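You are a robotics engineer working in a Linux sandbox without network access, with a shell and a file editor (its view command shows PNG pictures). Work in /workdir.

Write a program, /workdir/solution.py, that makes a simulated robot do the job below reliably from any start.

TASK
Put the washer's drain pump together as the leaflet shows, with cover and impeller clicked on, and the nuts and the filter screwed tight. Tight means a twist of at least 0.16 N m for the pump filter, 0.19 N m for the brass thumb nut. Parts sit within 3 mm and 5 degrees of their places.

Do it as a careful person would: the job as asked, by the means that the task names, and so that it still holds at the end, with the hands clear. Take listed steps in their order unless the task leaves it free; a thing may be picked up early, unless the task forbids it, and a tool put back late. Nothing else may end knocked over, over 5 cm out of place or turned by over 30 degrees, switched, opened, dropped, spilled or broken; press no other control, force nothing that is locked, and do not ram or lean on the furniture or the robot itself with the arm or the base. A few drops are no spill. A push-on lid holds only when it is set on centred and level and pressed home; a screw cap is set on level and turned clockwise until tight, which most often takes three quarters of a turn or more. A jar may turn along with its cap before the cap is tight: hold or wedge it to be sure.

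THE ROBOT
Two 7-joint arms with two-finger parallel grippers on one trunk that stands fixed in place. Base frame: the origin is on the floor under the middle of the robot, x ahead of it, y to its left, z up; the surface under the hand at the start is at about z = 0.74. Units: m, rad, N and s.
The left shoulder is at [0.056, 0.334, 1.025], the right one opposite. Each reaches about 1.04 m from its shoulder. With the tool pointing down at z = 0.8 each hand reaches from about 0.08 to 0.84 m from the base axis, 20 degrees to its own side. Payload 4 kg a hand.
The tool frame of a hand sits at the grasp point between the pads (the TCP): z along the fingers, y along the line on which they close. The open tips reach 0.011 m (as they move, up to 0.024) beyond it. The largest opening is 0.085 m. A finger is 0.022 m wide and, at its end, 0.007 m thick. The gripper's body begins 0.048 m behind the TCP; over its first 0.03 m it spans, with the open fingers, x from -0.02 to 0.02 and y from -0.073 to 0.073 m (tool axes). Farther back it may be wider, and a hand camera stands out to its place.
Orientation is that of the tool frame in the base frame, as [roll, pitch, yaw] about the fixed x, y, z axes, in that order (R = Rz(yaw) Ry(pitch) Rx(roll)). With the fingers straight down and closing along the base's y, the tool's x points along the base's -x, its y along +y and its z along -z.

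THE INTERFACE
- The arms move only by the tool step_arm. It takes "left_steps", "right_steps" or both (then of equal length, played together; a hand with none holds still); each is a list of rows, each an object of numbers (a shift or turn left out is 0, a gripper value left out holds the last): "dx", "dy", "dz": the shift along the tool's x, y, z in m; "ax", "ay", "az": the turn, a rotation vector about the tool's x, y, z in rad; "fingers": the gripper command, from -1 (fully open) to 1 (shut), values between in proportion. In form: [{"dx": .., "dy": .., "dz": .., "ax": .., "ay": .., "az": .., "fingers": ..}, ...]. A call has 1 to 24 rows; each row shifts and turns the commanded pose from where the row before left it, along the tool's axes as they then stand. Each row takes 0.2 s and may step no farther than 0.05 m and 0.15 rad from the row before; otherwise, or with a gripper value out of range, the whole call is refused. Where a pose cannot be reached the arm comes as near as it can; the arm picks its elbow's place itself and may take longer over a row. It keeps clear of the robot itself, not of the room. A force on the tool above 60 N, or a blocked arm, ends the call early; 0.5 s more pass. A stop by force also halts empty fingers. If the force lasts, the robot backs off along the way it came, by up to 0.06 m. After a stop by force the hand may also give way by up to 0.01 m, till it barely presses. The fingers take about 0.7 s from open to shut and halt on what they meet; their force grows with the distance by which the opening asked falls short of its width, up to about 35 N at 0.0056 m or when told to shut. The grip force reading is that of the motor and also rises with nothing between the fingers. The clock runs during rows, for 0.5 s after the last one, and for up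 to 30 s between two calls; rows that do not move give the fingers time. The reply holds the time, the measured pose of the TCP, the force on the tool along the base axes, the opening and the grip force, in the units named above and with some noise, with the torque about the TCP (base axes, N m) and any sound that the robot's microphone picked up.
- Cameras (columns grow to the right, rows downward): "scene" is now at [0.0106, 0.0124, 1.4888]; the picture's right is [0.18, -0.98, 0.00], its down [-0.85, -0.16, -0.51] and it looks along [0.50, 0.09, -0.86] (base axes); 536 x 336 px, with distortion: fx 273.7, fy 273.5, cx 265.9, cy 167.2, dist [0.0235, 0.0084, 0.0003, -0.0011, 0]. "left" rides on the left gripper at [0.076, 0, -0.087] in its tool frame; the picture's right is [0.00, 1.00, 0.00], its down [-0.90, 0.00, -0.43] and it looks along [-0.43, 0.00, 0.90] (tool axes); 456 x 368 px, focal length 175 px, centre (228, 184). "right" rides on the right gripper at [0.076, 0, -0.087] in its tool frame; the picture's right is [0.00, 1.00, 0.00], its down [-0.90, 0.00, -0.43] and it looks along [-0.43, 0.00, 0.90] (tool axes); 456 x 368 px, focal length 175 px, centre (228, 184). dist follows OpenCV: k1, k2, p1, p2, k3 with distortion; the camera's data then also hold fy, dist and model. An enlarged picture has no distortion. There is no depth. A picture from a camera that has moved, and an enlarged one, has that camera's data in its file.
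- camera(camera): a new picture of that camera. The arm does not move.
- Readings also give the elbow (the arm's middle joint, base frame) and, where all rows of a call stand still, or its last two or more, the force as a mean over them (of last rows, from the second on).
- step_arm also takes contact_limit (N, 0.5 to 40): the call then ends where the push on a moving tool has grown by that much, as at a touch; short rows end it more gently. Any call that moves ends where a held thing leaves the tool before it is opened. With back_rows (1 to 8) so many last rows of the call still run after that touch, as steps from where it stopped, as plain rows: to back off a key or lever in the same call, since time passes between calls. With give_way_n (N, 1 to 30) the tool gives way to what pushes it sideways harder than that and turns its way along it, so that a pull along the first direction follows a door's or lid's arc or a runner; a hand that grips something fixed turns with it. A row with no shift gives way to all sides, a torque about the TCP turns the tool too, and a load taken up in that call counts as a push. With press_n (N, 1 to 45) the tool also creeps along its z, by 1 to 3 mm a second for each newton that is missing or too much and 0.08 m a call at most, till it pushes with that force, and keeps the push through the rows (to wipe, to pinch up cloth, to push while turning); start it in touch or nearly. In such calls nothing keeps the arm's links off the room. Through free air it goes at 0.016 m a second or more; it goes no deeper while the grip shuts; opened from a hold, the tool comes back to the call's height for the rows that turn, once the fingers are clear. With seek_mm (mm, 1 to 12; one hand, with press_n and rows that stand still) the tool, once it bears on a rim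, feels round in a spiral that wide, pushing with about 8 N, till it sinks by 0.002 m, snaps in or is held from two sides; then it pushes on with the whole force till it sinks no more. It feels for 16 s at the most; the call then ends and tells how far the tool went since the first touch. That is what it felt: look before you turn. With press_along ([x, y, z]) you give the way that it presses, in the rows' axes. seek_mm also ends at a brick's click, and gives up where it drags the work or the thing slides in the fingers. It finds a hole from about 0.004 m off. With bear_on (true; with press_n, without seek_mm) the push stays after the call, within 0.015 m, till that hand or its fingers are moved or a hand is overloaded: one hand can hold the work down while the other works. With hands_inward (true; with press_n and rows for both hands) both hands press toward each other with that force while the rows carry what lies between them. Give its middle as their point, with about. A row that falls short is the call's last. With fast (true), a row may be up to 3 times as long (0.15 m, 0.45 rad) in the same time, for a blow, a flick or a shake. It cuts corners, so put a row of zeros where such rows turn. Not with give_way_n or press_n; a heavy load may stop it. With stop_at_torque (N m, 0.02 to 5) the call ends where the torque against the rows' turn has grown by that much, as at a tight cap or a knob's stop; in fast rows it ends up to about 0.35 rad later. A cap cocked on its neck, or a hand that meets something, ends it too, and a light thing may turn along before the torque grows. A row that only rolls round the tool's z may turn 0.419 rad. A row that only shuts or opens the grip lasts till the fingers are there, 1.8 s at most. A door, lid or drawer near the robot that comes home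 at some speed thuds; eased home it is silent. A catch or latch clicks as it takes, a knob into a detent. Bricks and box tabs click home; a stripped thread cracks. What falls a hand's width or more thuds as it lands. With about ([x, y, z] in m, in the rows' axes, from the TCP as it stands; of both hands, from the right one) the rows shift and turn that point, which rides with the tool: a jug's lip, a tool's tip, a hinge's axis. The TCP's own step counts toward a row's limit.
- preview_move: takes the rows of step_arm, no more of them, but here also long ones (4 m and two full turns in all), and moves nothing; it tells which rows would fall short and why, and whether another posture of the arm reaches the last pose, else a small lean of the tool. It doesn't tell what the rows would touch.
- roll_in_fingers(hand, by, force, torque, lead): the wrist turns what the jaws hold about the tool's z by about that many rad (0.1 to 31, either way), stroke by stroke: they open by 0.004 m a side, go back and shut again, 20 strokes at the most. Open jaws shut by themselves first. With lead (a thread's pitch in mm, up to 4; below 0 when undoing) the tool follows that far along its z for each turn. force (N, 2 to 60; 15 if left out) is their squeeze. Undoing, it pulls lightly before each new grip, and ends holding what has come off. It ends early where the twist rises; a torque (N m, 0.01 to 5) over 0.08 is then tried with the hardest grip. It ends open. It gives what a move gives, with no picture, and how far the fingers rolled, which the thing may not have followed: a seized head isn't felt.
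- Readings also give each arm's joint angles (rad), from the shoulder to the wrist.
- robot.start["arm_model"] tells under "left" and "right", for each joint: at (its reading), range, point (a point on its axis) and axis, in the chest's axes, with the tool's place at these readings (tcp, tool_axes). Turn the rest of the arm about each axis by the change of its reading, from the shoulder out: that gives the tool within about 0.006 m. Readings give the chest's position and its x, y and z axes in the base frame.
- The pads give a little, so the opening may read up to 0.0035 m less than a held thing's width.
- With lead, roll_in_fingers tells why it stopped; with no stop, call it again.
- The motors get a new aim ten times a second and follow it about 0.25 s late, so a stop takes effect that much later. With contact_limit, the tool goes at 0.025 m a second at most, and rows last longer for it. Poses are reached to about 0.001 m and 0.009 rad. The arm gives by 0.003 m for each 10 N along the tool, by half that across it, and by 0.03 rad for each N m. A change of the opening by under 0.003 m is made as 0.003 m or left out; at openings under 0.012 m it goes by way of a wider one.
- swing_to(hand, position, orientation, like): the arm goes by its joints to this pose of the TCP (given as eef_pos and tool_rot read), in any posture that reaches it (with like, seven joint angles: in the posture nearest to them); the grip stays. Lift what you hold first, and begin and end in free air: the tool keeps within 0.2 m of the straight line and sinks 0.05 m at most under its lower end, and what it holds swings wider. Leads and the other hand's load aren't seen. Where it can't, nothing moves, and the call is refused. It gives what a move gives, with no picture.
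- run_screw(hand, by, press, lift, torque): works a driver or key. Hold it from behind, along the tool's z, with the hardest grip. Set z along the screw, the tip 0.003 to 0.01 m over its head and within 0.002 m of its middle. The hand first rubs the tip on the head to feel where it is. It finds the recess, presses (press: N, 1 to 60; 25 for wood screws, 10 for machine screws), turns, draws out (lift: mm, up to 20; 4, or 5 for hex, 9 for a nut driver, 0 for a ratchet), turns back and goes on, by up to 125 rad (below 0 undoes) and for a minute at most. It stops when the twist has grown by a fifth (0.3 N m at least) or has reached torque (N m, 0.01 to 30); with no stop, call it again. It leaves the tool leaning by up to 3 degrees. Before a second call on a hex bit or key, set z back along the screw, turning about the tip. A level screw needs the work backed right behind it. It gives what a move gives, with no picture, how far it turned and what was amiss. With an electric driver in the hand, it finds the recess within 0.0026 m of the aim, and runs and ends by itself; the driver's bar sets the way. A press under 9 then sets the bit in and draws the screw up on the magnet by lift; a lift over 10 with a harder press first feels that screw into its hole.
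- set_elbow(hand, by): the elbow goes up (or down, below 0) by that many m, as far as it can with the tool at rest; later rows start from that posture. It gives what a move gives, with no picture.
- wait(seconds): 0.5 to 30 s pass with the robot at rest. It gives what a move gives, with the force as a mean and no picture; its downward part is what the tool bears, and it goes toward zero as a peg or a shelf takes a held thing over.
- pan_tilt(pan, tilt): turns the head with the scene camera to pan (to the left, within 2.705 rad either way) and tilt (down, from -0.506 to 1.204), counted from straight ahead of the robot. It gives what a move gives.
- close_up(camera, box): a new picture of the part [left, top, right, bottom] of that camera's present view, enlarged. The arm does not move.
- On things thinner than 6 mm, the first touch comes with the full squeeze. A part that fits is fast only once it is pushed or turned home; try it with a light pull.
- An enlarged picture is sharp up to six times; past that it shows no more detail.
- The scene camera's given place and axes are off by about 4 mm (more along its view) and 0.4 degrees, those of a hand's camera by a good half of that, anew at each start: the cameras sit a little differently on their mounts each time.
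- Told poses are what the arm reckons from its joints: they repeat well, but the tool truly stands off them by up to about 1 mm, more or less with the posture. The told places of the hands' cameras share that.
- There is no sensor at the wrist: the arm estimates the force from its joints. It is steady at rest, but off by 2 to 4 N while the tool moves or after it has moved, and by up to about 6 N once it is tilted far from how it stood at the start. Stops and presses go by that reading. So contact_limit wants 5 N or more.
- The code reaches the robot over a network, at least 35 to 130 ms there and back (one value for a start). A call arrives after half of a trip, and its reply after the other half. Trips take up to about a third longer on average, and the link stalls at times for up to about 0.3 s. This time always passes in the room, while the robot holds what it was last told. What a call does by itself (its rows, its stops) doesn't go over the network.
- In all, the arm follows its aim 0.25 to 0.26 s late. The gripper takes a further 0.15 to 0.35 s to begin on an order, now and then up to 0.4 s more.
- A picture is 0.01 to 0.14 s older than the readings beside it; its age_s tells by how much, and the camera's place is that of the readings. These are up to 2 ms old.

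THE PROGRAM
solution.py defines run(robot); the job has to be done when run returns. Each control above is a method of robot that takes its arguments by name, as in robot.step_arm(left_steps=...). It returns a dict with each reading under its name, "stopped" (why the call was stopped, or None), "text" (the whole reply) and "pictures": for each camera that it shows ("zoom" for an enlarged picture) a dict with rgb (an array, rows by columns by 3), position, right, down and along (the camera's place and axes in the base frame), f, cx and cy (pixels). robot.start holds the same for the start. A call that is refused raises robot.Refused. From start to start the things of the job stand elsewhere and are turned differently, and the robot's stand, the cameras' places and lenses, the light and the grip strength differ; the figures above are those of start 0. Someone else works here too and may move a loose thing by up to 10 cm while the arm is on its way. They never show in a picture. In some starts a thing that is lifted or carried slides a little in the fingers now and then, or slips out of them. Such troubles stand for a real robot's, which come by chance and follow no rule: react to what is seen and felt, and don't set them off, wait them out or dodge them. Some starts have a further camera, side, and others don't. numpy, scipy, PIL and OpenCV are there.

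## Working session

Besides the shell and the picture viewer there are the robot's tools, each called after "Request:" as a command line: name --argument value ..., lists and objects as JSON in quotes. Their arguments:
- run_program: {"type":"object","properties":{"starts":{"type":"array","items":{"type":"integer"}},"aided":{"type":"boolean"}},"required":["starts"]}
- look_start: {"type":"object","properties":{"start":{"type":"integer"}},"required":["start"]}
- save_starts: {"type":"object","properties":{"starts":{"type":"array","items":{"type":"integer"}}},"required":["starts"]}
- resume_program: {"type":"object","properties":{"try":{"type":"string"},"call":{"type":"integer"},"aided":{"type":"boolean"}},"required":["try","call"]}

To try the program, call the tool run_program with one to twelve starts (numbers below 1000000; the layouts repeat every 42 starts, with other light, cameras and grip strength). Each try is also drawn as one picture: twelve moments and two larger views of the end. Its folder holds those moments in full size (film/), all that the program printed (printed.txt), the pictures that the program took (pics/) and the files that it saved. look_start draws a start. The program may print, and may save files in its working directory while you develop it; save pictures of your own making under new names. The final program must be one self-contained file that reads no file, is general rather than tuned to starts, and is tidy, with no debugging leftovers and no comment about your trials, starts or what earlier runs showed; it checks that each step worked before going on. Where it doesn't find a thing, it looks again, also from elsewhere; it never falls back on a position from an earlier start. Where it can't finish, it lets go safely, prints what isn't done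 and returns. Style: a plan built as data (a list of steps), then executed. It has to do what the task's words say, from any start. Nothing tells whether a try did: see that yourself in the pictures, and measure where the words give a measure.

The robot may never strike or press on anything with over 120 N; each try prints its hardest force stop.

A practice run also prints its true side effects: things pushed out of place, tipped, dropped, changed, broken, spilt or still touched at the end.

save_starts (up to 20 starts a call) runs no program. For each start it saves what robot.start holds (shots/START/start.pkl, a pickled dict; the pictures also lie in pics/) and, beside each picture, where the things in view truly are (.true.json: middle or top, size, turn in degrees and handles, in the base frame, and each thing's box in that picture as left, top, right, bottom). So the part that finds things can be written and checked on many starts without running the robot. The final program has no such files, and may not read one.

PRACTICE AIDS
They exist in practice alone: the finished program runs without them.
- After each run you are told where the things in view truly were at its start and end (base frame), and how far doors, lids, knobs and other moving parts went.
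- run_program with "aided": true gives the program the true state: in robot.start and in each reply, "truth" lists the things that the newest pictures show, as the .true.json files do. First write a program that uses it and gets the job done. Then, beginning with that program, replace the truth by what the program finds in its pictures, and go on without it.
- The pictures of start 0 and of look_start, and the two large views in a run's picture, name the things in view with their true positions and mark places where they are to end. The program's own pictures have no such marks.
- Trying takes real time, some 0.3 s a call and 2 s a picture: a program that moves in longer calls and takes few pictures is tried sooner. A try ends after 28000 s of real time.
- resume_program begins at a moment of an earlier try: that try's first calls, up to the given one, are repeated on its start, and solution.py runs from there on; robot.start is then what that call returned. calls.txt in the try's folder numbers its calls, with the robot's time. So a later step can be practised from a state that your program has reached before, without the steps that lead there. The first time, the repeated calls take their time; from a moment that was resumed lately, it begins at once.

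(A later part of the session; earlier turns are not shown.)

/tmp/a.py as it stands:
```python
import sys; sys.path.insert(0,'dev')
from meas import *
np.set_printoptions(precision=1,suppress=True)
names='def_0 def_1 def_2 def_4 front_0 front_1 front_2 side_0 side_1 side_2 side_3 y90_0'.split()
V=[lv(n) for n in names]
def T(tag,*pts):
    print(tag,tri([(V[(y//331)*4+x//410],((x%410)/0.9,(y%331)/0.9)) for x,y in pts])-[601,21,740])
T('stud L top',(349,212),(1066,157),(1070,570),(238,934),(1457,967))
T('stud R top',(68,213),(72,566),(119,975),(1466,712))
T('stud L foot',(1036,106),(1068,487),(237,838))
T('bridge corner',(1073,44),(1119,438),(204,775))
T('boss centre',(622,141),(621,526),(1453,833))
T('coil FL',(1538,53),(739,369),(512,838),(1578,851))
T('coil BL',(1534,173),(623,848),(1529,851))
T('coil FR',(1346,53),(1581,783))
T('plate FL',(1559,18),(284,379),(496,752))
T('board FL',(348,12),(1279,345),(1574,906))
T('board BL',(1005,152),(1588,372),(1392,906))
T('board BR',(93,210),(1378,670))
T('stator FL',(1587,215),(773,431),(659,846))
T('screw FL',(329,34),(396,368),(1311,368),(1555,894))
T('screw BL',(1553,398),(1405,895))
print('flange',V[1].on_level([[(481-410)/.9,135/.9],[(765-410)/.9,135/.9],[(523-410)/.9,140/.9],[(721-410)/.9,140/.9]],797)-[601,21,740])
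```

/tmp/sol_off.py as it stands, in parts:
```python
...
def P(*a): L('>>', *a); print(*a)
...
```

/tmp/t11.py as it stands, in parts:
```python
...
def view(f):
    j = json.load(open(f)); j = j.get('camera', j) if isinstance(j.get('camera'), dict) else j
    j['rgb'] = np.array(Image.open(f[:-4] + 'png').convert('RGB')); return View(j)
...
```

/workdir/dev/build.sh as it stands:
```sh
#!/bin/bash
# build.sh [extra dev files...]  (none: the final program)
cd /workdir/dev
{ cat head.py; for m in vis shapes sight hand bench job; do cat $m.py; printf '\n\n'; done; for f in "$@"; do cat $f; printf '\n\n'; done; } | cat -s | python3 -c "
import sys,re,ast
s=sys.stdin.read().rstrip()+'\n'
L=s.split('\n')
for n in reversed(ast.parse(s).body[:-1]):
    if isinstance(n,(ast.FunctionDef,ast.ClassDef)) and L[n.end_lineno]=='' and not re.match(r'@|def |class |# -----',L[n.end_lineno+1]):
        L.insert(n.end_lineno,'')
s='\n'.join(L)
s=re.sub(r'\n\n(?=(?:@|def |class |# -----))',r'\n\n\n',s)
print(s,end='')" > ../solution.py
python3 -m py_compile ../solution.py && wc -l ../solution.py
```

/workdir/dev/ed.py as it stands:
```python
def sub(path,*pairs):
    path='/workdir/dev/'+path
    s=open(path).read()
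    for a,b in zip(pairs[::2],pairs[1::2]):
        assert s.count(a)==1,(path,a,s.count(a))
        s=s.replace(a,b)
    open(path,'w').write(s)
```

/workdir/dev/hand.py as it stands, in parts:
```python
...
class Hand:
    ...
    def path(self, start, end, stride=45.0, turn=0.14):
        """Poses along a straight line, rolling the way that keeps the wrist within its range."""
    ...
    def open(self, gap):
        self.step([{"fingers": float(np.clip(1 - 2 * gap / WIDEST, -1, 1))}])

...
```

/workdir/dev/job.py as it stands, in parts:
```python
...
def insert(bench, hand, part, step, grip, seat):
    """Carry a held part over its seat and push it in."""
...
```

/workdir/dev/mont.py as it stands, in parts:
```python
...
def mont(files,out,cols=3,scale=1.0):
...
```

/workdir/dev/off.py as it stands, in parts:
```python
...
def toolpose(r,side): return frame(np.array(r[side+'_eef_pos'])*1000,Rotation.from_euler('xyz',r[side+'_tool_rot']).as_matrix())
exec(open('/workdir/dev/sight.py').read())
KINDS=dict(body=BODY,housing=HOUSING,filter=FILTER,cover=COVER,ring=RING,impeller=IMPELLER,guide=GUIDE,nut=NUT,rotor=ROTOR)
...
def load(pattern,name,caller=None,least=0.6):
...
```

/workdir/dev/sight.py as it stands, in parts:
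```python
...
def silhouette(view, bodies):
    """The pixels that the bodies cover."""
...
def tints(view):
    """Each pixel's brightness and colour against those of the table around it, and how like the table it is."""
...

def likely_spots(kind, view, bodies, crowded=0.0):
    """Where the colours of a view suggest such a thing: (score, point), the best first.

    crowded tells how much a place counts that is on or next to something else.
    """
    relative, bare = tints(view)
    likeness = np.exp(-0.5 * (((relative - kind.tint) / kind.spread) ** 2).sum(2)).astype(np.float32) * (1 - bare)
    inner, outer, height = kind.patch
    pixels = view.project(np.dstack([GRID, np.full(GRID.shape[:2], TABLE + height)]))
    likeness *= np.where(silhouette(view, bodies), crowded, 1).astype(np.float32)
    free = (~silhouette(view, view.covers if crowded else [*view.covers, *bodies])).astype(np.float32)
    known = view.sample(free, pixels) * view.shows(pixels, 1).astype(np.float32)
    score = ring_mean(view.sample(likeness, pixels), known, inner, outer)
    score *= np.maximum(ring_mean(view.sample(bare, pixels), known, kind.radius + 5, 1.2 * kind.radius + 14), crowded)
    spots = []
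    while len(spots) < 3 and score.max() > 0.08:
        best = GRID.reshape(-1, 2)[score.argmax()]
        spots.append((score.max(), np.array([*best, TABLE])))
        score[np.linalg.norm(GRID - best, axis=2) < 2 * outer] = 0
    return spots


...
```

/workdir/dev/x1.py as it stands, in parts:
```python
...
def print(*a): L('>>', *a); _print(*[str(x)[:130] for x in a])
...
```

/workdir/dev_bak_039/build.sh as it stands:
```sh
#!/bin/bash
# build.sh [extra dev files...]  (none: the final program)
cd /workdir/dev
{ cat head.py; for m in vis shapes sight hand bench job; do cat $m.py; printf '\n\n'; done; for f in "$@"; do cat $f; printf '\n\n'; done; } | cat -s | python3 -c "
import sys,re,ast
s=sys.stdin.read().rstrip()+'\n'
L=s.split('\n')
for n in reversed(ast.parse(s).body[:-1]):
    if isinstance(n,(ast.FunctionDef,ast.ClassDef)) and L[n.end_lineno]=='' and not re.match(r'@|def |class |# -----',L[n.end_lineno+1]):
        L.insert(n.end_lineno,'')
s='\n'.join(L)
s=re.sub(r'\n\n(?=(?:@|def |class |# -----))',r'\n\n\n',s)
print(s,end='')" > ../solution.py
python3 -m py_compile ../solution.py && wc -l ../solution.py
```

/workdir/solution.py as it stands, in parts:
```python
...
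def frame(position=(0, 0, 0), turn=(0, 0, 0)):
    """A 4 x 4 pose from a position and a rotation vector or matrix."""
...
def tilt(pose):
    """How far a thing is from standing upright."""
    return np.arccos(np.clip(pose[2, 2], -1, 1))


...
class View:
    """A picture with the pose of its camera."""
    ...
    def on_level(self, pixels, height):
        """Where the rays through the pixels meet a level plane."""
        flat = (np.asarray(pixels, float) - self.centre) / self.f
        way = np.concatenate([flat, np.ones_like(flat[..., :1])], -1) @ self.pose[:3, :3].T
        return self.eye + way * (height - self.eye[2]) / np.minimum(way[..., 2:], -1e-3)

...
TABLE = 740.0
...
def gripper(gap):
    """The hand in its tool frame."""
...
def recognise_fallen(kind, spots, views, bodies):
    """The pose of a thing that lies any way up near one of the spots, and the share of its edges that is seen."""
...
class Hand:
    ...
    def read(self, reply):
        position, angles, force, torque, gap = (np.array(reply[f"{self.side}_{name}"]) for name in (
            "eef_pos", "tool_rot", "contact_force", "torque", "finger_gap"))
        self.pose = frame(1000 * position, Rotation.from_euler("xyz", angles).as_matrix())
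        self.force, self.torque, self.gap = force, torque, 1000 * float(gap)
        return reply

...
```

View /workdir/runs/039_start35/film.png

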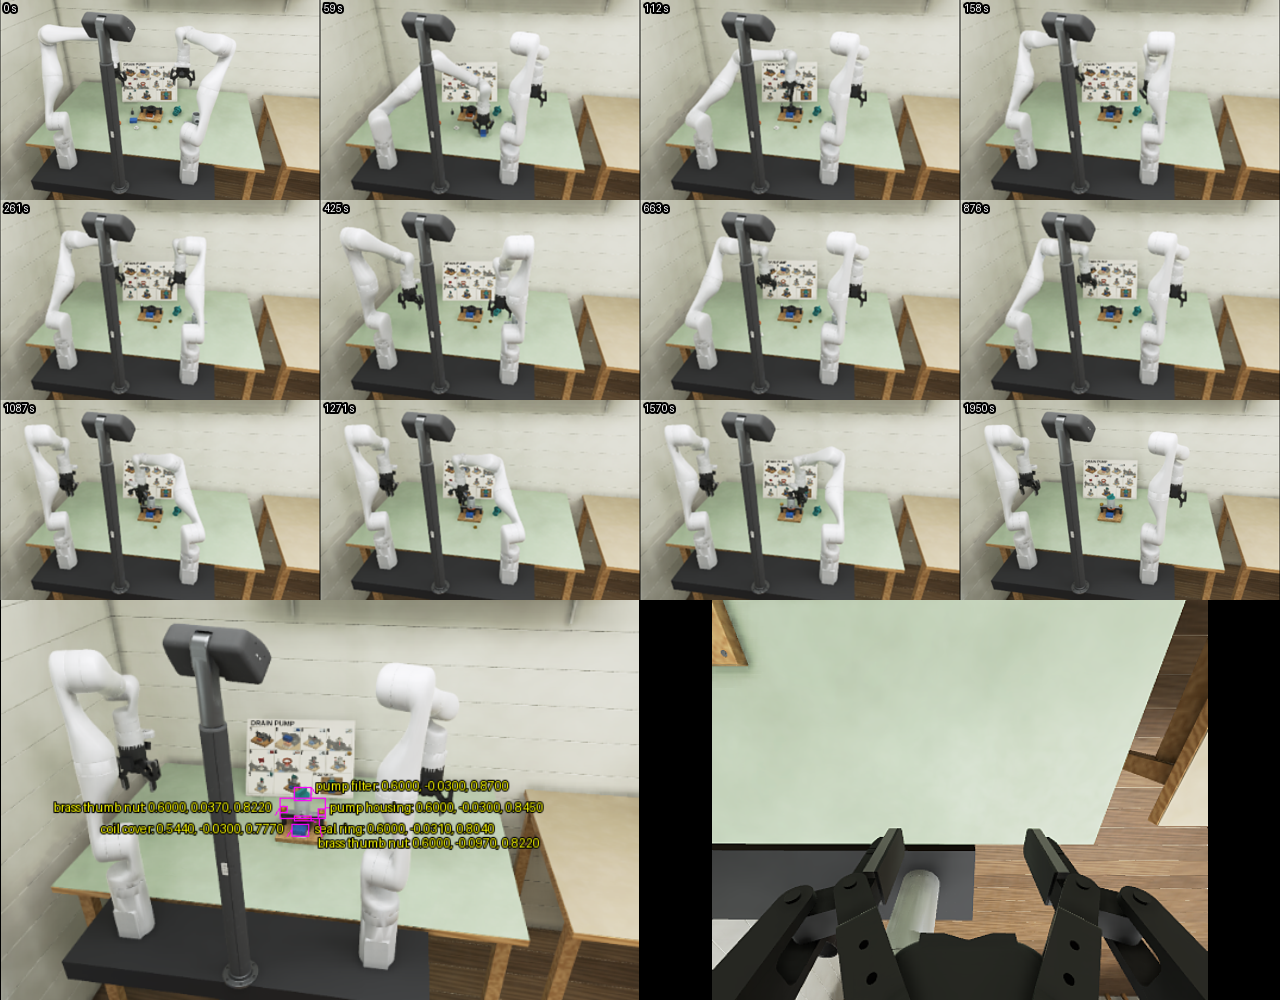

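```bash
cd /workdir/runs/039_start35; grep close_up calls.txt | awk '$2>860 && $2<1300' | tr '\n' ';'; echo; ls pics | sed -n 1,12p; ls pics | grep -c png; cat ../../dev/mont.py
```

```text
728 881.8 s close_up;744 911.7 s close_up;746 913.5 s close_up;751 932.1 s close_up;759 941.5 s close_up;760 942.4 s close_up;763 944.2 s close_up;764 945.1 s close_up;769 951.1 s close_up;773 954.9 s close_up;781 964.1 s close_up;782 965.1 s close_up;787 970.2 s close_up;792 980.0 s close_up;803 997.5 s close_up;809 1005.7 s close_up;810 1006.6 s close_up;815 1011.4 s close_up;820 1020.5 s close_up;827 1033.0 s close_up;828 1033.9 s close_up;831 1035.8 s close_up;832 1036.8 s close_up;837 1042.5 s close_up;841 1051.6 s close_up;849 1062.1 s close_up;850 1063.3 s close_up;855 1068.3 s close_up;858 1071.2 s close_up;859 1072.5 s close_up;
000_left.json
000_left.png
000_right.json
000_right.png
000_scene.json
000_scene.png
007_zoom.json
007_zoom.png
008_zoom.json
008_zoom.png
009_zoom.json
009_zoom.png
419
import sys,glob
from PIL import Image, ImageDraw
def mont(files,out,cols=3,scale=1.0):
    ims=[Image.open(f).convert('RGB') for f in files]
    w=int(max(i.width for i in ims)*scale); h=int(max(i.height for i in ims)*scale)
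    W=Image.new('RGB',(w*cols,h*((len(ims)+cols-1)//cols)))
    for i,(f,im) in enumerate(zip(files,ims)):
        im=im.resize((int(im.width*scale),int(im.height*scale)),Image.LANCZOS)
        ImageDraw.Draw(im).text((2,2),f.split('/')[-1],fill=(255,0,255))
        W.paste(im,((i%cols)*w,(i//cols)*h))
    W.save(out)
if __name__=='__main__':
    mont(sys.argv[4:],sys.argv[1],int(sys.argv[2]),float(sys.argv[3]))
```

```bash
cd /workdir/runs/039_start35; grep -c close_up calls.txt; python3 - <<'EOF'
import glob,sys,json
sys.path.insert(0,'/workdir/dev')
from mont import mont
calls=[l.split() for l in open('calls.txt') if 'close_up' in l]
pics=sorted(glob.glob('pics/*_zoom.png'),key=lambda f:int(f.split('/')[1].split('_')[0]))
print(len(calls),len(pics))
sel=[p for p,c in zip(pics,calls) if 930<float(c[1])<1075]
print(len(sel))
mont(sel[:28],'/tmp/m35.png',6,0.5)
EOF
```

```text
416
416 416
27
```

View /tmp/m35.png

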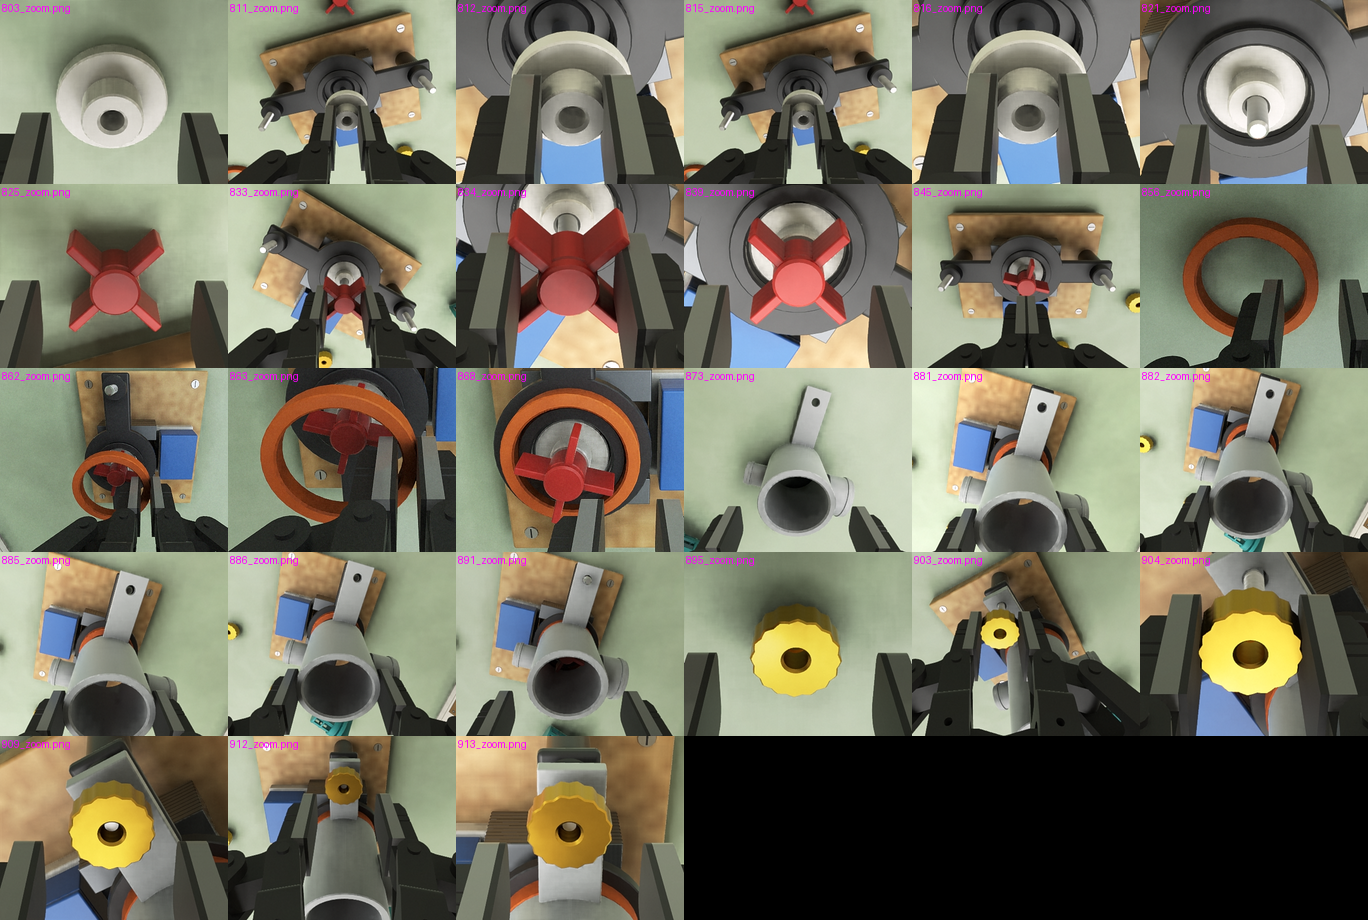

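```bash
cd /workdir/runs/039_start35; python3 - <<'EOF'
import glob,sys,json
import numpy as np
sys.path.insert(0,'/workdir/dev')
from mont import mont
calls=[l.split() for l in open('calls.txt') if 'close_up' in l]
pics=sorted(glob.glob('pics/*_zoom.png'),key=lambda f:int(f.split('/')[1].split('_')[0]))
sel=[]
for p,c in zip(pics,calls):
    j=json.load(open(p.replace('.png','.json')))
    if 120<float(c[1])<932 and j['position'][2]<1.02:
        sel.append(p); print(p[5:9],c[0],c[1],np.round(np.array(j['position'])*1000),round(j['f']), end=' | ')
print(len(sel))
mont(sel[:48],'/tmp/m35.png',8,0.42)
EOF
```

```text
113_ 95 132.0 [486.  89. 878.] 1037 | 215_ 188 217.6 [738. 122. 990.] 410 | 218_ 191 219.9 [755. -26. 990.] 378 | 225_ 197 239.4 [816.  64. 907.] 984 | 311_ 278 316.4 [794. 106. 990.] 344 | 314_ 281 318.7 [737. -32. 992.] 350 | 320_ 286 338.6 [767.  31. 913.] 1049 | 407_ 369 428.0 [795. 100. 990.] 346 | 410_ 372 431.1 [736. -38. 992.] 350 | 416_ 377 450.8 [772.  22. 913.] 1037 | 501_ 459 535.7 [804. 285. 975.] 361 | 503_ 461 537.5 [779. 136. 977.] 359 | 506_ 464 547.3 [802.  96. 992.] 351 | 509_ 467 549.8 [743. -42. 992.] 350 | 515_ 472 569.5 [791.  13. 912.] 1049 | 593_ 548 646.0 [768. 295. 991.] 392 | 596_ 551 648.3 [745. 147. 992.] 395 | 603_ 557 666.7 [816. 194. 915.] 1049 | 679_ 631 741.8 [779. 299. 991.] 400 | 682_ 634 744.1 [757. 149. 991.] 396 | 688_ 640 762.9 [828. 199. 920.] 1049 | 764_ 714 839.0 [784. 296. 991.] 393 | 767_ 717 841.3 [761. 148. 991.] 395 | 770_ 720 852.8 [335. 182. 975.] 383 | 772_ 722 854.6 [333.  30. 977.] 385 | 779_ 728 881.8 [378.  -3. 823.] 1049 | 795_ 744 911.7 [467.  72. 978.] 355 | 797_ 746 913.5 [440. -75. 979.] 357 | 28
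```

View /tmp/m35.png

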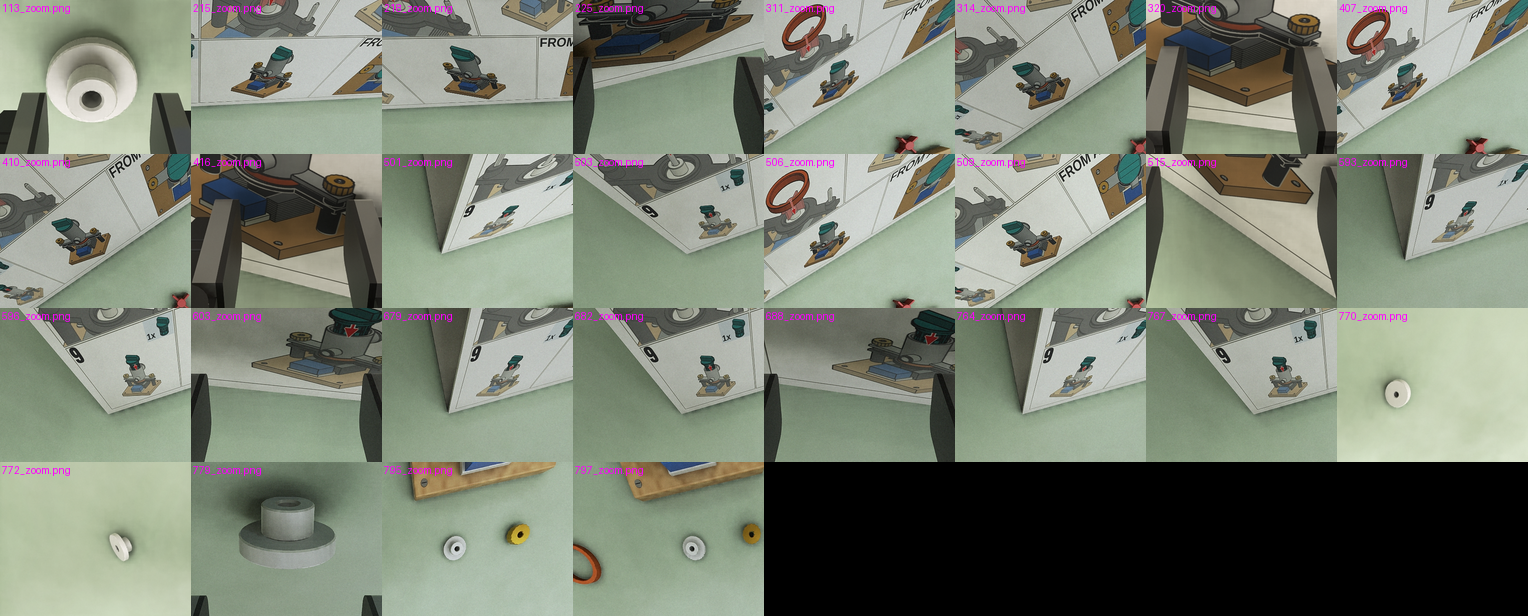

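```bash
cd /workdir; ls shots | tr '\n' ' '; ls shots/0 shots/0/pics; python3 - <<'EOF'
import json,glob
import numpy as np
j=json.load(open(glob.glob('/workdir/shots/0/pics/*scene.true.json')[0]))
print(json.dumps(j)[:1800])
EOF
grep -h "fallen" runs/0{28,29,30,32,33,35,36,37,38}_*/log.txt | awk '{print $2,$4}' | sort | awk '{a[$1]=a[$1]" "$2} END{for(k in a) print k,a[k]}'
```

```text
0 1 10 11 12 13 14 15 16 17 18 19 2 20 21 22 23 24 25 26 27 28 29 3 30 31 4 5 6 7 8 9 shots/0:
pics
start.pkl

shots/0/pics:
000_left.json
000_left.png
000_left.true.json
000_right.json
000_right.png
000_right.true.json
000_scene.json
000_scene.png
000_scene.true.json
{"time_s": 0.0, "things": [{"name": "magnet rotor", "centre": [0.456, 0.262, 0.767], "size": [0.02, 0.02, 0.055], "yaw": -42.0, "tilt": 0, "foot_top_z": [0.74, 0.795], "box": [213, 147, 220, 160]}, {"name": "shaft guide", "centre": [0.395, 0.022, 0.748], "size": [0.032, 0.032, 0.016], "yaw": 156.0, "tilt": 0, "foot_top_z": [0.74, 0.756], "box": [281, 181, 292, 191]}, {"name": "seal ring", "centre": [0.727, 0.061, 0.744], "size": [0.058, 0.058, 0.009], "yaw": 28.0, "tilt": 0, "foot_top_z": [0.74, 0.749], "box": [281, 99, 297, 112]}, {"name": "pump housing", "centre": [0.661, -0.126, 0.776], "size": [0.156, 0.092, 0.072], "yaw": -109.0, "tilt": 0, "foot_top_z": [0.74, 0.812], "box": [318, 107, 361, 137]}, {"name": "coil cover", "centre": [0.415, -0.09, 0.751], "size": [0.049, 0.035, 0.022], "yaw": -98.0, "tilt": 0, "foot_top_z": [0.74, 0.762], "box": [314, 176, 334, 194]}, {"name": "impeller", "centre": [0.526, 0.276, 0.748], "size": [0.038, 0.038, 0.017], "yaw": -65.0, "tilt": 0, "foot_top_z": [0.74, 0.757], "box": [212, 133, 224, 145]}, {"name": "pump filter", "centre": [0.34, -0.18, 0.766], "size": [0.058, 0.058, 0.07], "yaw":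 -39.0, "tilt": 79, "foot_top_z": [0.722, 0.81], "box": [343, 197, 367, 226]}, {"name": "brass thumb nut", "centre": [0.537, 0.154, 0.747], "size": [0.025, 0.025, 0.014], "yaw": -53.0, "tilt": 0, "foot_top_z": [0.74, 0.754], "box": [251, 137, 258, 145]}, {"name": "brass thumb nut", "centre": [0.445, 0.081, 0.747], "size": [0.025, 0.025, 0.014], "yaw": -172.0, "tilt": 0, "foot_top_z": [0.74, 0.754], "box": [267, 164, 274, 172]}]}
rotor  0.37 0.41 0.41 0.44 0.45 0.46 0.47 0.65 0.65 0.67 0.69 0.69 0.79 0.80 0.80 0.81 0.82 0.83 0.84 0.85 0.86 0.87 0.87 0.87 0.88 0.88 0.91 0.97
guide  0.72 0.73 0.75 0.76 0.80 0.83 0.84 0.86 0.89
nut  0.75 0.77 0.78 0.79 0.79 0.79 0.81 0.81 0.81 0.81 0.82 0.82 0.82 0.82 0.83 0.83 0.84 0.84 0.84 0.85 0.85 0.85 0.85 0.86 0.86 0.86 0.87 0.87 0.88 0.88 0.88 0.89 0.89 0.90 0.90 0.91 0.94
ring  0.94 0.96 0.98 0.98
filter  0.01 0.02 0.02 0.06 0.19 0.20 0.21 0.25 0.29 0.29 0.71 0.71 0.72 0.73 0.73 0.85 0.86 0.87 0.88 0.89 0.89 0.89 0.90 0.91 0.91 0.92 0.93 0.93 0.94 0.94
impeller  0.87 0.88 0.90 0.90 0.92 0.92 0.93 0.93 0.93 0.93 0.94 0.94 0.94 0.97
cover  0.89 0.92 0.92 0.92 0.93 0.93 0.94 0.94 0.95 0.95 0.95 0.96 0.97 0.97 0.98 0.98 0.98 0.98 0.98 0.99 0.99 1.00
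housing  0.00 0.11 0.20 0.21 0.22 0.22 0.22 0.22 0.23 0.23 0.23 0.23 0.23 0.25 0.27 0.27 0.34 0.35 0.38 0.46 0.47 0.50 0.63 0.67 0.68 0.72 0.74 0.76 0.78 0.78 0.80 0.80 0.81 0.81 0.81 0.81 0.81 0.81 0.81 0.82 0.82 0.83 0.85 0.86 0.86 0.86 0.86 0.87 0.87 0.87 0.88 0.90 0.91 0.94
```

```bash
cd /workdir; python3 - <<'EOF'
import json,glob
import numpy as np
for s in range(32):
    things={}
    for f in glob.glob(f'/workdir/shots/{s}/pics/*.true.json'):
        for t in json.load(open(f))['things']:
            things[(t['name'],tuple(t['centre']))]=t
    names={k[0] for k in things}
    lf=[t for t in things.values() if 'leaflet' in t['name']]
    print(s, max(t['centre'][0]+t['size'][0]/2 for t in things.values() if 'leaflet' not in t['name']).__round__(3), [(t['centre'],t['size'],t['yaw'],t['tilt'],t['foot_top_z']) for t in lf])
EOF
grep -h "body share" runs/033_start*/log.txt | head -1; for d in runs/033_start*; do echo -n "$d "; grep -m1 "body share" $d/log.txt | cut -c1-70; done
```

```text
0 0.756 []
1 0.781 []
2 0.794 []
3 0.732 []
4 0.745 []
5 0.776 []
6 0.723 []
7 0.772 []
8 0.858 []
9 0.735 [([0.875, 0.117, 0.873], [0.42, 0.193, 0.265], -96.0, 0, [0.74, 1.005])]
10 0.778 []
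11 0.798 []
12 0.786 []
13 0.709 []
14 0.774 []
15 0.726 []
16 0.717 []
17 0.805 []
18 0.712 []
19 0.746 []
20 0.768 []
21 0.739 []
22 0.722 []
23 0.799 []
24 0.712 []
25 0.73 []
26 0.796 []
27 0.809 []
28 0.873 []
29 0.85 []
30 0.753 []
31 0.804 []
   fit1 body share 0.80 at [600.6 119.3   0.1] rot [-0.1 -0.   0.2] moved [-0.   1.5  0.1] recognise [79] 0.1s
runs/033_start20    fit1 body share 0.80 at [600.6 119.3   0.1] rot [-0.1 -0.   0.2] mo
runs/033_start21    fit1 body share 0.79 at [603.  120.6  -0.2] rot [-0.  -0.1  0.2] mo
runs/033_start22    fit1 body share 0.82 at [600.   69.5   0.3] rot [ 0.  -0.  -0.2] mo
runs/033_start23    fit1 body share 0.87 at [651.6  69.5   0.5] rot [-0.  -0.   0.2] mo
runs/033_start24    fit1 body share 0.85 at [601.3  20.1   0.3] rot [ 0.  -0.   0.1] mo
runs/033_start25    fit1 body share 0.85 at [601.4  69.9   0.3] rot [ 0.  -0.   0.1] mo
runs/033_start26    fit1 body share 0.58 at [ 625.  -623.9    0. ] rot [ 0.   0.  89.6]
runs/033_start27    fit1 body share 0.83 at [650.6  69.6   0.6] rot [-0.   0.   0.2] mo
runs/033_start28    fit1 body share 0.84 at [701.1 169.7   0.2] rot [-0.   0.   0.1] mo
runs/033_start29    fit1 body share 0.83 at [700.  -29.6   0.1] rot [ 0.  0. -0.] moved
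runs/033_start30    fit1 body share 0.84 at [650.6  19.8   0.3] rot [-0.   0.   0.2] mo
runs/033_start31    fit1 body share 0.82 at [650.9  70.   -0.1] rot [ 0. -0.  0.] moved
```

```bash
cd /workdir; python3 - <<'EOF'
import re,glob,collections
import numpy as np
D=collections.defaultdict(list)
for f in glob.glob('runs/03[0-8]_start*/log.txt')+glob.glob('runs/029_start*/log.txt'):
    for l in open(f):
        m=re.match(r'\s+fit\d+ (\w+) share ([\d.]+) .*\] (\w+) \[',l)
        if m: D[m[1],m[3]].append(float(m[2]))
for k in sorted(D):
    if k[1] in('take','recognise'):
        v=np.sort(D[k]); print(k,len(v),v[:14],'med',np.median(v))
EOF
cat > /tmp/lf.py <<'EOF'
import sys,json,glob,importlib.util as u
import numpy as np
from PIL import Image
s=u.spec_from_file_location('s','/workdir/solution.py'); m=u.module_from_spec(s); sys.modules['s']=m; s.loader.exec_module(m)
def V(n):
    p=f'/workdir/runs/039_start35/pics/{n:03d}_zoom'
    j=json.load(open(p+'.json')); j['rgb']=np.array(Image.open(p+'.png').convert('RGB')); return m.View(j)
pairs=[(215,218),(311,314),(407,410),(501,503),(506,509),(593,596),(679,682),(764,767),(770,772),(795,797)]
def job(a):
    pair,kind=a; kind=getattr(m,kind)
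    views=[V(n) for n in pair]
    spot=np.mean([v.on_level(v.size/2,m.TABLE+35) for v in views],0); spot[2]=m.TABLE
    pose,share=m.recognise_fallen(kind,[spot],views,[])
    return pair,kind.name,spot.round(),round(share,2),pose[:3,3].round(),round(np.degrees(m.tilt(pose)))
if __name__=='__main__':
    from multiprocessing import Pool
    with Pool(4) as P:
        for r in P.imap(job,[(p,k) for k in ('GUIDE','NUT','ROTOR','IMPELLER','RING','COVER') for p in pairs]): print(*r,flush=True)
EOF
nproc; OMP_NUM_THREADS=1 timeout 500 python3 /tmp/lf.py
```

```text
('body', 'recognise') 97 [0.19 0.2  0.2  0.2  0.2  0.21 0.22 0.22 0.22 0.23 0.23 0.23 0.23 0.23] med 0.8
('cover', 'recognise') 111 [0.35 0.35 0.37 0.39 0.4  0.4  0.42 0.43 0.44 0.44 0.45 0.46 0.47 0.48] med 0.98
('cover', 'take') 87 [0.01 0.02 0.06 0.09 0.1  0.11 0.13 0.14 0.14 0.19 0.25 0.68 0.69 0.93] med 0.95
('filter', 'recognise') 201 [0.37 0.38 0.38 0.39 0.62 0.63 0.66 0.72 0.72 0.75 0.76 0.76 0.78 0.79] med 0.88
('filter', 'take') 74 [0.73 0.73 0.74 0.74 0.74 0.75 0.75 0.76 0.76 0.76 0.77 0.77 0.78 0.78] med 0.855
('guide', 'recognise') 171 [0.11 0.11 0.13 0.13 0.14 0.14 0.14 0.14 0.14 0.15 0.15 0.15 0.16 0.16] med 0.66
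('guide', 'take') 70 [0.58 0.63 0.76 0.77 0.78 0.81 0.82 0.83 0.83 0.84 0.84 0.84 0.85 0.85] med 0.88
('housing', 'recognise') 268 [0.08 0.08 0.12 0.14 0.14 0.15 0.15 0.16 0.16 0.16 0.16 0.16 0.17 0.17] med 0.385
('housing', 'take') 85 [0.05 0.07 0.08 0.61 0.63 0.65 0.66 0.67 0.68 0.69 0.69 0.69 0.69 0.7 ] med 0.75
('impeller', 'recognise') 98 [0.82 0.83 0.9  0.9  0.9  0.92 0.92 0.92 0.92 0.92 0.92 0.92 0.92 0.92] med 0.94
('impeller', 'take') 70 [0.09 0.92 0.93 0.93 0.93 0.93 0.94 0.94 0.94 0.94 0.94 0.94 0.94 0.94] med 0.95
('nut', 'recognise') 305 [0.38 0.4  0.59 0.59 0.59 0.6  0.61 0.62 0.62 0.62 0.63 0.63 0.63 0.63] med 0.85
('nut', 'take') 150 [0.02 0.06 0.68 0.69 0.75 0.77 0.77 0.78 0.78 0.8  0.8  0.8  0.81 0.81] med 0.86
('ring', 'recognise') 101 [0.87 0.88 0.89 0.9  0.9  0.91 0.91 0.91 0.91 0.92 0.92 0.92 0.92 0.92] med 0.97
('ring', 'take') 65 [0.04 0.93 0.95 0.95 0.95 0.95 0.95 0.95 0.96 0.96 0.96 0.96 0.96 0.96] med 0.98
('rotor', 'recognise') 137 [0.13 0.15 0.16 0.16 0.18 0.18 0.19 0.21 0.21 0.23 0.23 0.23 0.25 0.25] med 0.88
('rotor', 'take') 74 [0.51 0.54 0.73 0.76 0.82 0.83 0.85 0.85 0.85 0.86 0.86 0.87 0.88 0.88] med 0.905
2
(215, 218) shaft guide [798.  26. 740.] 0.69 [776.  48. 757.] 82
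(311, 314) shaft guide [813.  19. 740.] 0.63 [813.  33. 754.] 72
(407, 410) shaft guide [814.  13. 740.] 0.64 [814.  34. 753.] 71
(501, 503) shaft guide [796. 210. 740.] 0.4 [800. 192. 754.] 153
(506, 509) shaft guide [822.   9. 740.] 0.57 [822.  33. 758.] 102
(593, 596) shaft guide [810. 215. 740.] 0.38 [810. 233. 755.] 75
(679, 682) shaft guide [821. 217. 740.] 0.4 [809. 224. 756.] 111
(764, 767) shaft guide [825. 217. 740.] 0.37 [839. 225. 756.] 102
(770, 772) shaft guide [340. 103. 740.] 0.94 [330. 112. 757.] 129
(795, 797) shaft guide [460.  -1. 740.] 0.82 [448.  -1. 735.] 1
(215, 218) brass thumb nut [798.  26. 740.] 0.63 [766.  41. 755.] 84
(311, 314) brass thumb nut [813.  19. 740.] 0.63 [799.  34. 755.] 90
(407, 410) brass thumb nut [814.  13. 740.] 0.57 [800.  28. 760.] 101
(501, 503) brass thumb nut [796. 210. 740.] 0.44 [795. 225. 749.] 71
(506, 509) brass thumb nut [822.   9. 740.] 0.57 [827.  42. 752.] 109
(593, 596) brass thumb nut [810. 215. 740.] 0.42 [815. 229. 754.] 76
(679, 682) brass thumb nut [821. 217. 740.] 0.44 [807. 218. 751.] 104
(764, 767) brass thumb nut [825. 217. 740.] 0.42 [806. 219. 754.] 105
(770, 772) brass thumb nut [340. 103. 740.] 0.48 [323. 102. 744.] 53
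(795, 797) brass thumb nut [460.  -1. 740.] 0.56 [443.   2. 743.] 31
(215, 218) magnet rotor [798.  26. 740.] 0.57 [796.  47. 740.] 16
(311, 314) magnet rotor [813.  19. 740.] 0.69 [801.  27. 783.] 151
(407, 410) magnet rotor [814.  13. 740.] 0.68 [802.  27. 783.] 147
(501, 503) magnet rotor [796. 210. 740.] 0.49 [789. 177. 739.] 5
(506, 509) magnet rotor [822.   9. 740.] 0.7 [809.  29. 783.] 147
(593, 596) magnet rotor [810. 215. 740.] 0.43 [797. 226. 754.] 103
(679, 682) magnet rotor [821. 217. 740.] 0.49 [812. 191. 774.] 133
(764, 767) magnet rotor [825. 217. 740.] 0.44 [818. 178. 740.] 9
(770, 772) magnet rotor [340. 103. 740.] 0.32 [329. 124. 799.] 159
(795, 797) magnet rotor [460.  -1. 740.] 0.43 [449.  14. 788.] 175
(215, 218) impeller [798.  26. 740.] 0.64 [798.  29. 758.] 105
(311, 314) impeller [813.  19. 740.] 0.6 [797.  26. 759.] 97
(407, 410) impeller [814.  13. 740.] 0.63 [799.  26. 759.] 97
(501, 503) impeller [796. 210. 740.] 0.45 [774. 216. 763.] 101
(506, 509) impeller [822.   9. 740.] 0.61 [806.  29. 760.] 96
(593, 596) impeller [810. 215. 740.] 0.45 [826. 240. 752.] 76
(679, 682) impeller [821. 217. 740.] 0.43 [814. 231. 757.] 103
(764, 767) impeller [825. 217. 740.] 0.44 [799. 220. 752.] 89
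(770, 772) impeller [340. 103. 740.] 0.34 [330. 110. 749.] 61
(795, 797) impeller [460.  -1. 740.] 0.39 [451.   5. 751.] 66
(215, 218) seal ring [798.  26. 740.] 0.57 [784.  42. 766.] 76
(311, 314) seal ring [813.  19. 740.] 0.48 [798.  36. 768.] 77
(407, 410) seal ring [814.  13. 740.] 0.49 [798.  37. 769.] 78
(501, 503) seal ring [796. 210. 740.] 0.47 [811. 220. 769.] 73
(506, 509) seal ring [822.   9. 740.] 0.47 [806.  38. 769.] 77
(593, 596) seal ring [810. 215. 740.] 0.51 [832. 224. 776.] 75
(679, 682) seal ring [821. 217. 740.] 0.49 [842. 225. 773.] 74
(764, 767) seal ring [825. 217. 740.] 0.47 [845. 226. 774.] 75
(770, 772) seal ring [340. 103. 740.] 0.13 [326. 102. 767.] 74
(795, 797) seal ring [460.  -1. 740.] 0.23 [440.  -6. 764.] 74
(215, 218) coil cover [798.  26. 740.] 0.78 [772.  32. 763.] 84
(311, 314) coil cover [813.  19. 740.] 0.56 [793.  38. 766.] 86
(407, 410) coil cover [814.  13. 740.] 0.59 [794.  42. 759.] 88
(501, 503) coil cover [796. 210. 740.] 0.54 [799. 226. 764.] 75
(506, 509) coil cover [822.   9. 740.] 0.61 [802.  40. 758.] 86
(593, 596) coil cover [810. 215. 740.] 0.52 [824. 245. 768.] 76
(679, 682) coil cover [821. 217. 740.] 0.49 [831. 211. 760.] 57
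(764, 767) coil cover [825. 217. 740.] 0.55 [828. 230. 763.] 78
(770, 772) coil cover [340. 103. 740.] 0.28 [321. 120. 765.] 73
(795, 797) coil cover [460.  -1. 740.] 0.37 [462.  -3. 766.] 87
```

```bash
cd /workdir
cd dev; python3 - <<'EOF'
exec(open('/workdir/dev/ed.py').read())
sub('sight.py', '''def likely_spots(kind, view, bodies, crowded=0.0):''', '''def backdrop(view, strange, size):
    """Those of the strange pixels that hang together over more than size, as the leaflet's and the floor's do."""
    strange = cv2.morphologyEx(strange.astype(np.uint8), cv2.MORPH_OPEN, np.ones((5, 5)))
    _, labels, boxes, _ = cv2.connectedComponentsWithStats(strange)
    diagonals = view.on_level(boxes[:, :2] + boxes[:, 2:4], TABLE) - view.on_level(boxes[:, :2], TABLE)
    return cv2.dilate(strange * (np.linalg.norm(diagonals, axis=1) > size)[labels], np.ones((7, 7))) > 0


def likely_spots(kind, view, bodies, crowded=0.0):''',
'''    likeness *= np.where(silhouette(view, bodies), crowded, 1).astype(np.float32)
    free = (~silhouette(view, view.covers if crowded else [*view.covers, *bodies])).astype(np.float32)
''', '''    taken, covered = silhouette(view, bodies), silhouette(view, view.covers)
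    likeness[taken] *= crowded
    likeness[backdrop(view, (bare < 0.2) & ~taken & ~covered, 4 * kind.radius + 80)] = 0
    free = (~covered if crowded else ~covered & ~taken).astype(np.float32)
''')
EOF
./build.sh; cp ../solution.py /tmp/sol_new.py; cp ../clean_039.py ../solution.py
cat > leaf.py <<'EOF'
import sys,json,glob,re,pickle,importlib.util as u
import numpy as np, cv2
from PIL import Image
def load(n,p):
    s=u.spec_from_file_location(n,p); m=u.module_from_spec(s); sys.modules[n]=m; s.loader.exec_module(m); return m
old,new=load('old','/workdir/clean_039.py'),load('new','/tmp/sol_new.py')
MOUNT=None
def V(m,p):
    j=json.load(open(p.replace('.png','.json'))); j['rgb']=np.array(Image.open(p).convert('RGB')); v=m.View(j)
    mount=m.frame((76,0,-87),m.Rotation.from_matrix(np.array([[0,1,0],[-.9,0,-.43],[-.43,0,.9]]).T).as_matrix())
    v.covers=[(m.gripper(85),v.pose@np.linalg.inv(mount))]
    return v
def overviews(run):
    calls=[l.split() for l in open(run+'/calls.txt') if 'close_up' in l]
    pics=sorted(glob.glob(run+'/pics/*_zoom.png'),key=lambda f:int(f.split('/')[-1].split('_')[0]))
    if len(calls)!=len(pics): return []
    out=[]
    for p,c in zip(pics,calls):
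        j=json.load(open(p.replace('.png','.json')))
        if abs(j['position'][2]-1.047)<.012 and 295<j['f']<320 and (j['cx']>330 or j['cx']<130): out.append((int(c[0]),p))
    return out
def kinds(m): return {k.name.split()[-1]:k for k in (m.BODY,m.COVER,m.ROTOR,m.GUIDE,m.IMPELLER,m.RING,m.HOUSING,m.NUT,m.FILTER)}
def cands(m,name,pics,others,least,crowded):
    K=kinds(m); bodies=[(K[n].solids,p) for n,p in others]
    spots=[s for p in pics for s in m.likely_spots(K[name],V(m,p),bodies,crowded)]
    out=[]
    for sc,s in sorted(spots,key=lambda s:-s[0]):
        if sc>least and s[0]<others[0][1][0,3]+220 and all(np.linalg.norm(s-o[1])>25 for o in out): out.append((sc,s))
    return out
if __name__=='__main__':
    run='/workdir/runs/039_start35'; ov=overviews(run); print(len(ov),[c for c,_ in ov])
    f=old.frame
    others=[('body',f((600,-30,740))),('cover',f((544,-30,766))),('ring',f((459,180,740))),('housing',f((555,-344,740),(0,0,np.radians(190)))),('impeller',f((674,-48,740))),('nut',f((534,-175,740))),('nut',f((451,-85,740)))]
    pics=[p for c,p in ov if 100<c<188]
    for m in (old,new):
        for name in kinds(m):
            if name!='body': print(m.__name__,name,[(round(float(sc),2),*map(int,s[:2])) for sc,s in cands(m,name,pics,[o for o in others if o[0]!=name],.08,.4)[:8]])
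    ims=[]
    for p in pics:
        v=V(new,p); rel,bare=new.tints(v); b=[(kinds(new)[n].solids,q) for n,q in others]
        k=new.backdrop(v,(bare<.2)&~new.silhouette(v,b)&~new.silhouette(v,v.covers),148)
        im=v.rgb.copy(); im[k]=im[k]*.5+(127,0,127); ims.append(cv2.resize(im.astype(np.uint8),None,fx=.5,fy=.5))
    while len(ims)%6: ims.append(ims[0]*0)
    Image.fromarray(np.vstack([np.hstack(ims[i:i+6]) for i in range(0,len(ims),6)])).save('/tmp/bd.png')
EOF
time python3 leaf.py
```

```text
1673 ../solution.py
181 [6, 7, 23, 24, 32, 33, 113, 114, 126, 127, 135, 136, 141, 142, 146, 147, 150, 151, 154, 155, 159, 160, 164, 165, 171, 172, 178, 179, 183, 184, 207, 208, 220, 221, 226, 227, 232, 233, 237, 238, 241, 242, 245, 246, 250, 251, 255, 256, 262, 263, 268, 269, 273, 274, 298, 299, 301, 311, 312, 318, 319, 323, 324, 328, 329, 332, 333, 336, 337, 341, 342, 346, 347, 353, 354, 359, 360, 364, 365, 389, 390, 402, 403, 408, 409, 413, 414, 418, 419, 422, 423, 426, 427, 431, 432, 436, 437, 443, 444, 449, 450, 454, 455, 482, 483, 492, 493, 498, 499, 504, 505, 509, 510, 513, 514, 517, 518, 522, 523, 527, 528, 534, 535, 538, 539, 543, 544, 569, 570, 577, 578, 583, 584, 588, 589, 593, 594, 597, 598, 601, 602, 606, 607, 611, 612, 617, 618, 621, 622, 626, 627, 653, 654, 661, 662, 667, 668, 672, 673, 677, 678, 681, 682, 685, 686, 690, 691, 695, 696, 700, 701, 704, 705, 709, 710, 1260, 1261, 1264, 1265, 1268, 1269]
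old cover [(0.16, 524, 0), (0.15, 538, -22), (0.15, 552, -68), (0.14, 554, 2)]
old rotor [(0.21, 592, -130), (0.2, 588, 66), (0.16, 576, -398), (0.16, 564, 110), (0.15, 630, -18), (0.15, 588, 40), (0.15, 604, -2), (0.15, 610, -60)]
old guide [(0.51, 784, 24), (0.46, 750, 208), (0.44, 790, -6), (0.41, 774, 76), (0.29, 768, 106), (0.25, 330, 116), (0.2, 546, -286), (0.18, 746, 178)]
old impeller [(0.61, 676, -50)]
old ring [(0.73, 458, 180)]
old housing [(0.4, 250, 638), (0.34, 622, 638), (0.31, 554, -340), (0.3, 180, 458), (0.28, 690, 638), (0.27, 552, -378), (0.27, 180, 638), (0.26, 318, 638)]
old nut [(0.81, 534, -176), (0.81, 452, -86)]
old filter [(0.73, 646, -206), (0.23, 610, -196), (0.18, 660, -252), (0.08, 690, -212)]
new cover [(0.16, 524, 0), (0.15, 538, -22), (0.15, 552, -68), (0.14, 554, 2)]
new rotor [(0.21, 592, -130), (0.2, 588, 66), (0.16, 576, -398), (0.16, 564, 110), (0.15, 630, -18), (0.15, 588, 40), (0.15, 604, -2), (0.15, 610, -60)]
new guide [(0.44, 754, 204), (0.26, 766, 126), (0.25, 330, 116), (0.23, 758, 174), (0.2, 546, -286), (0.18, 564, -396), (0.16, 180, 468), (0.12, 512, -348)]
new impeller [(0.61, 676, -50)]
new ring [(0.73, 458, 180)]
new housing [(0.4, 250, 638), (0.34, 622, 638), (0.31, 554, -340), (0.3, 180, 458), (0.28, 690, 638), (0.27, 552, -378), (0.27, 180, 638), (0.26, 318, 638)]
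new nut [(0.81, 534, -176), (0.81, 452, -86)]
new filter [(0.73, 646, -206), (0.23, 610, -196), (0.18, 660, -252), (0.08, 690, -212)]
real	0m33.182s
user	0m30.581s
sys	0m3.571s
```

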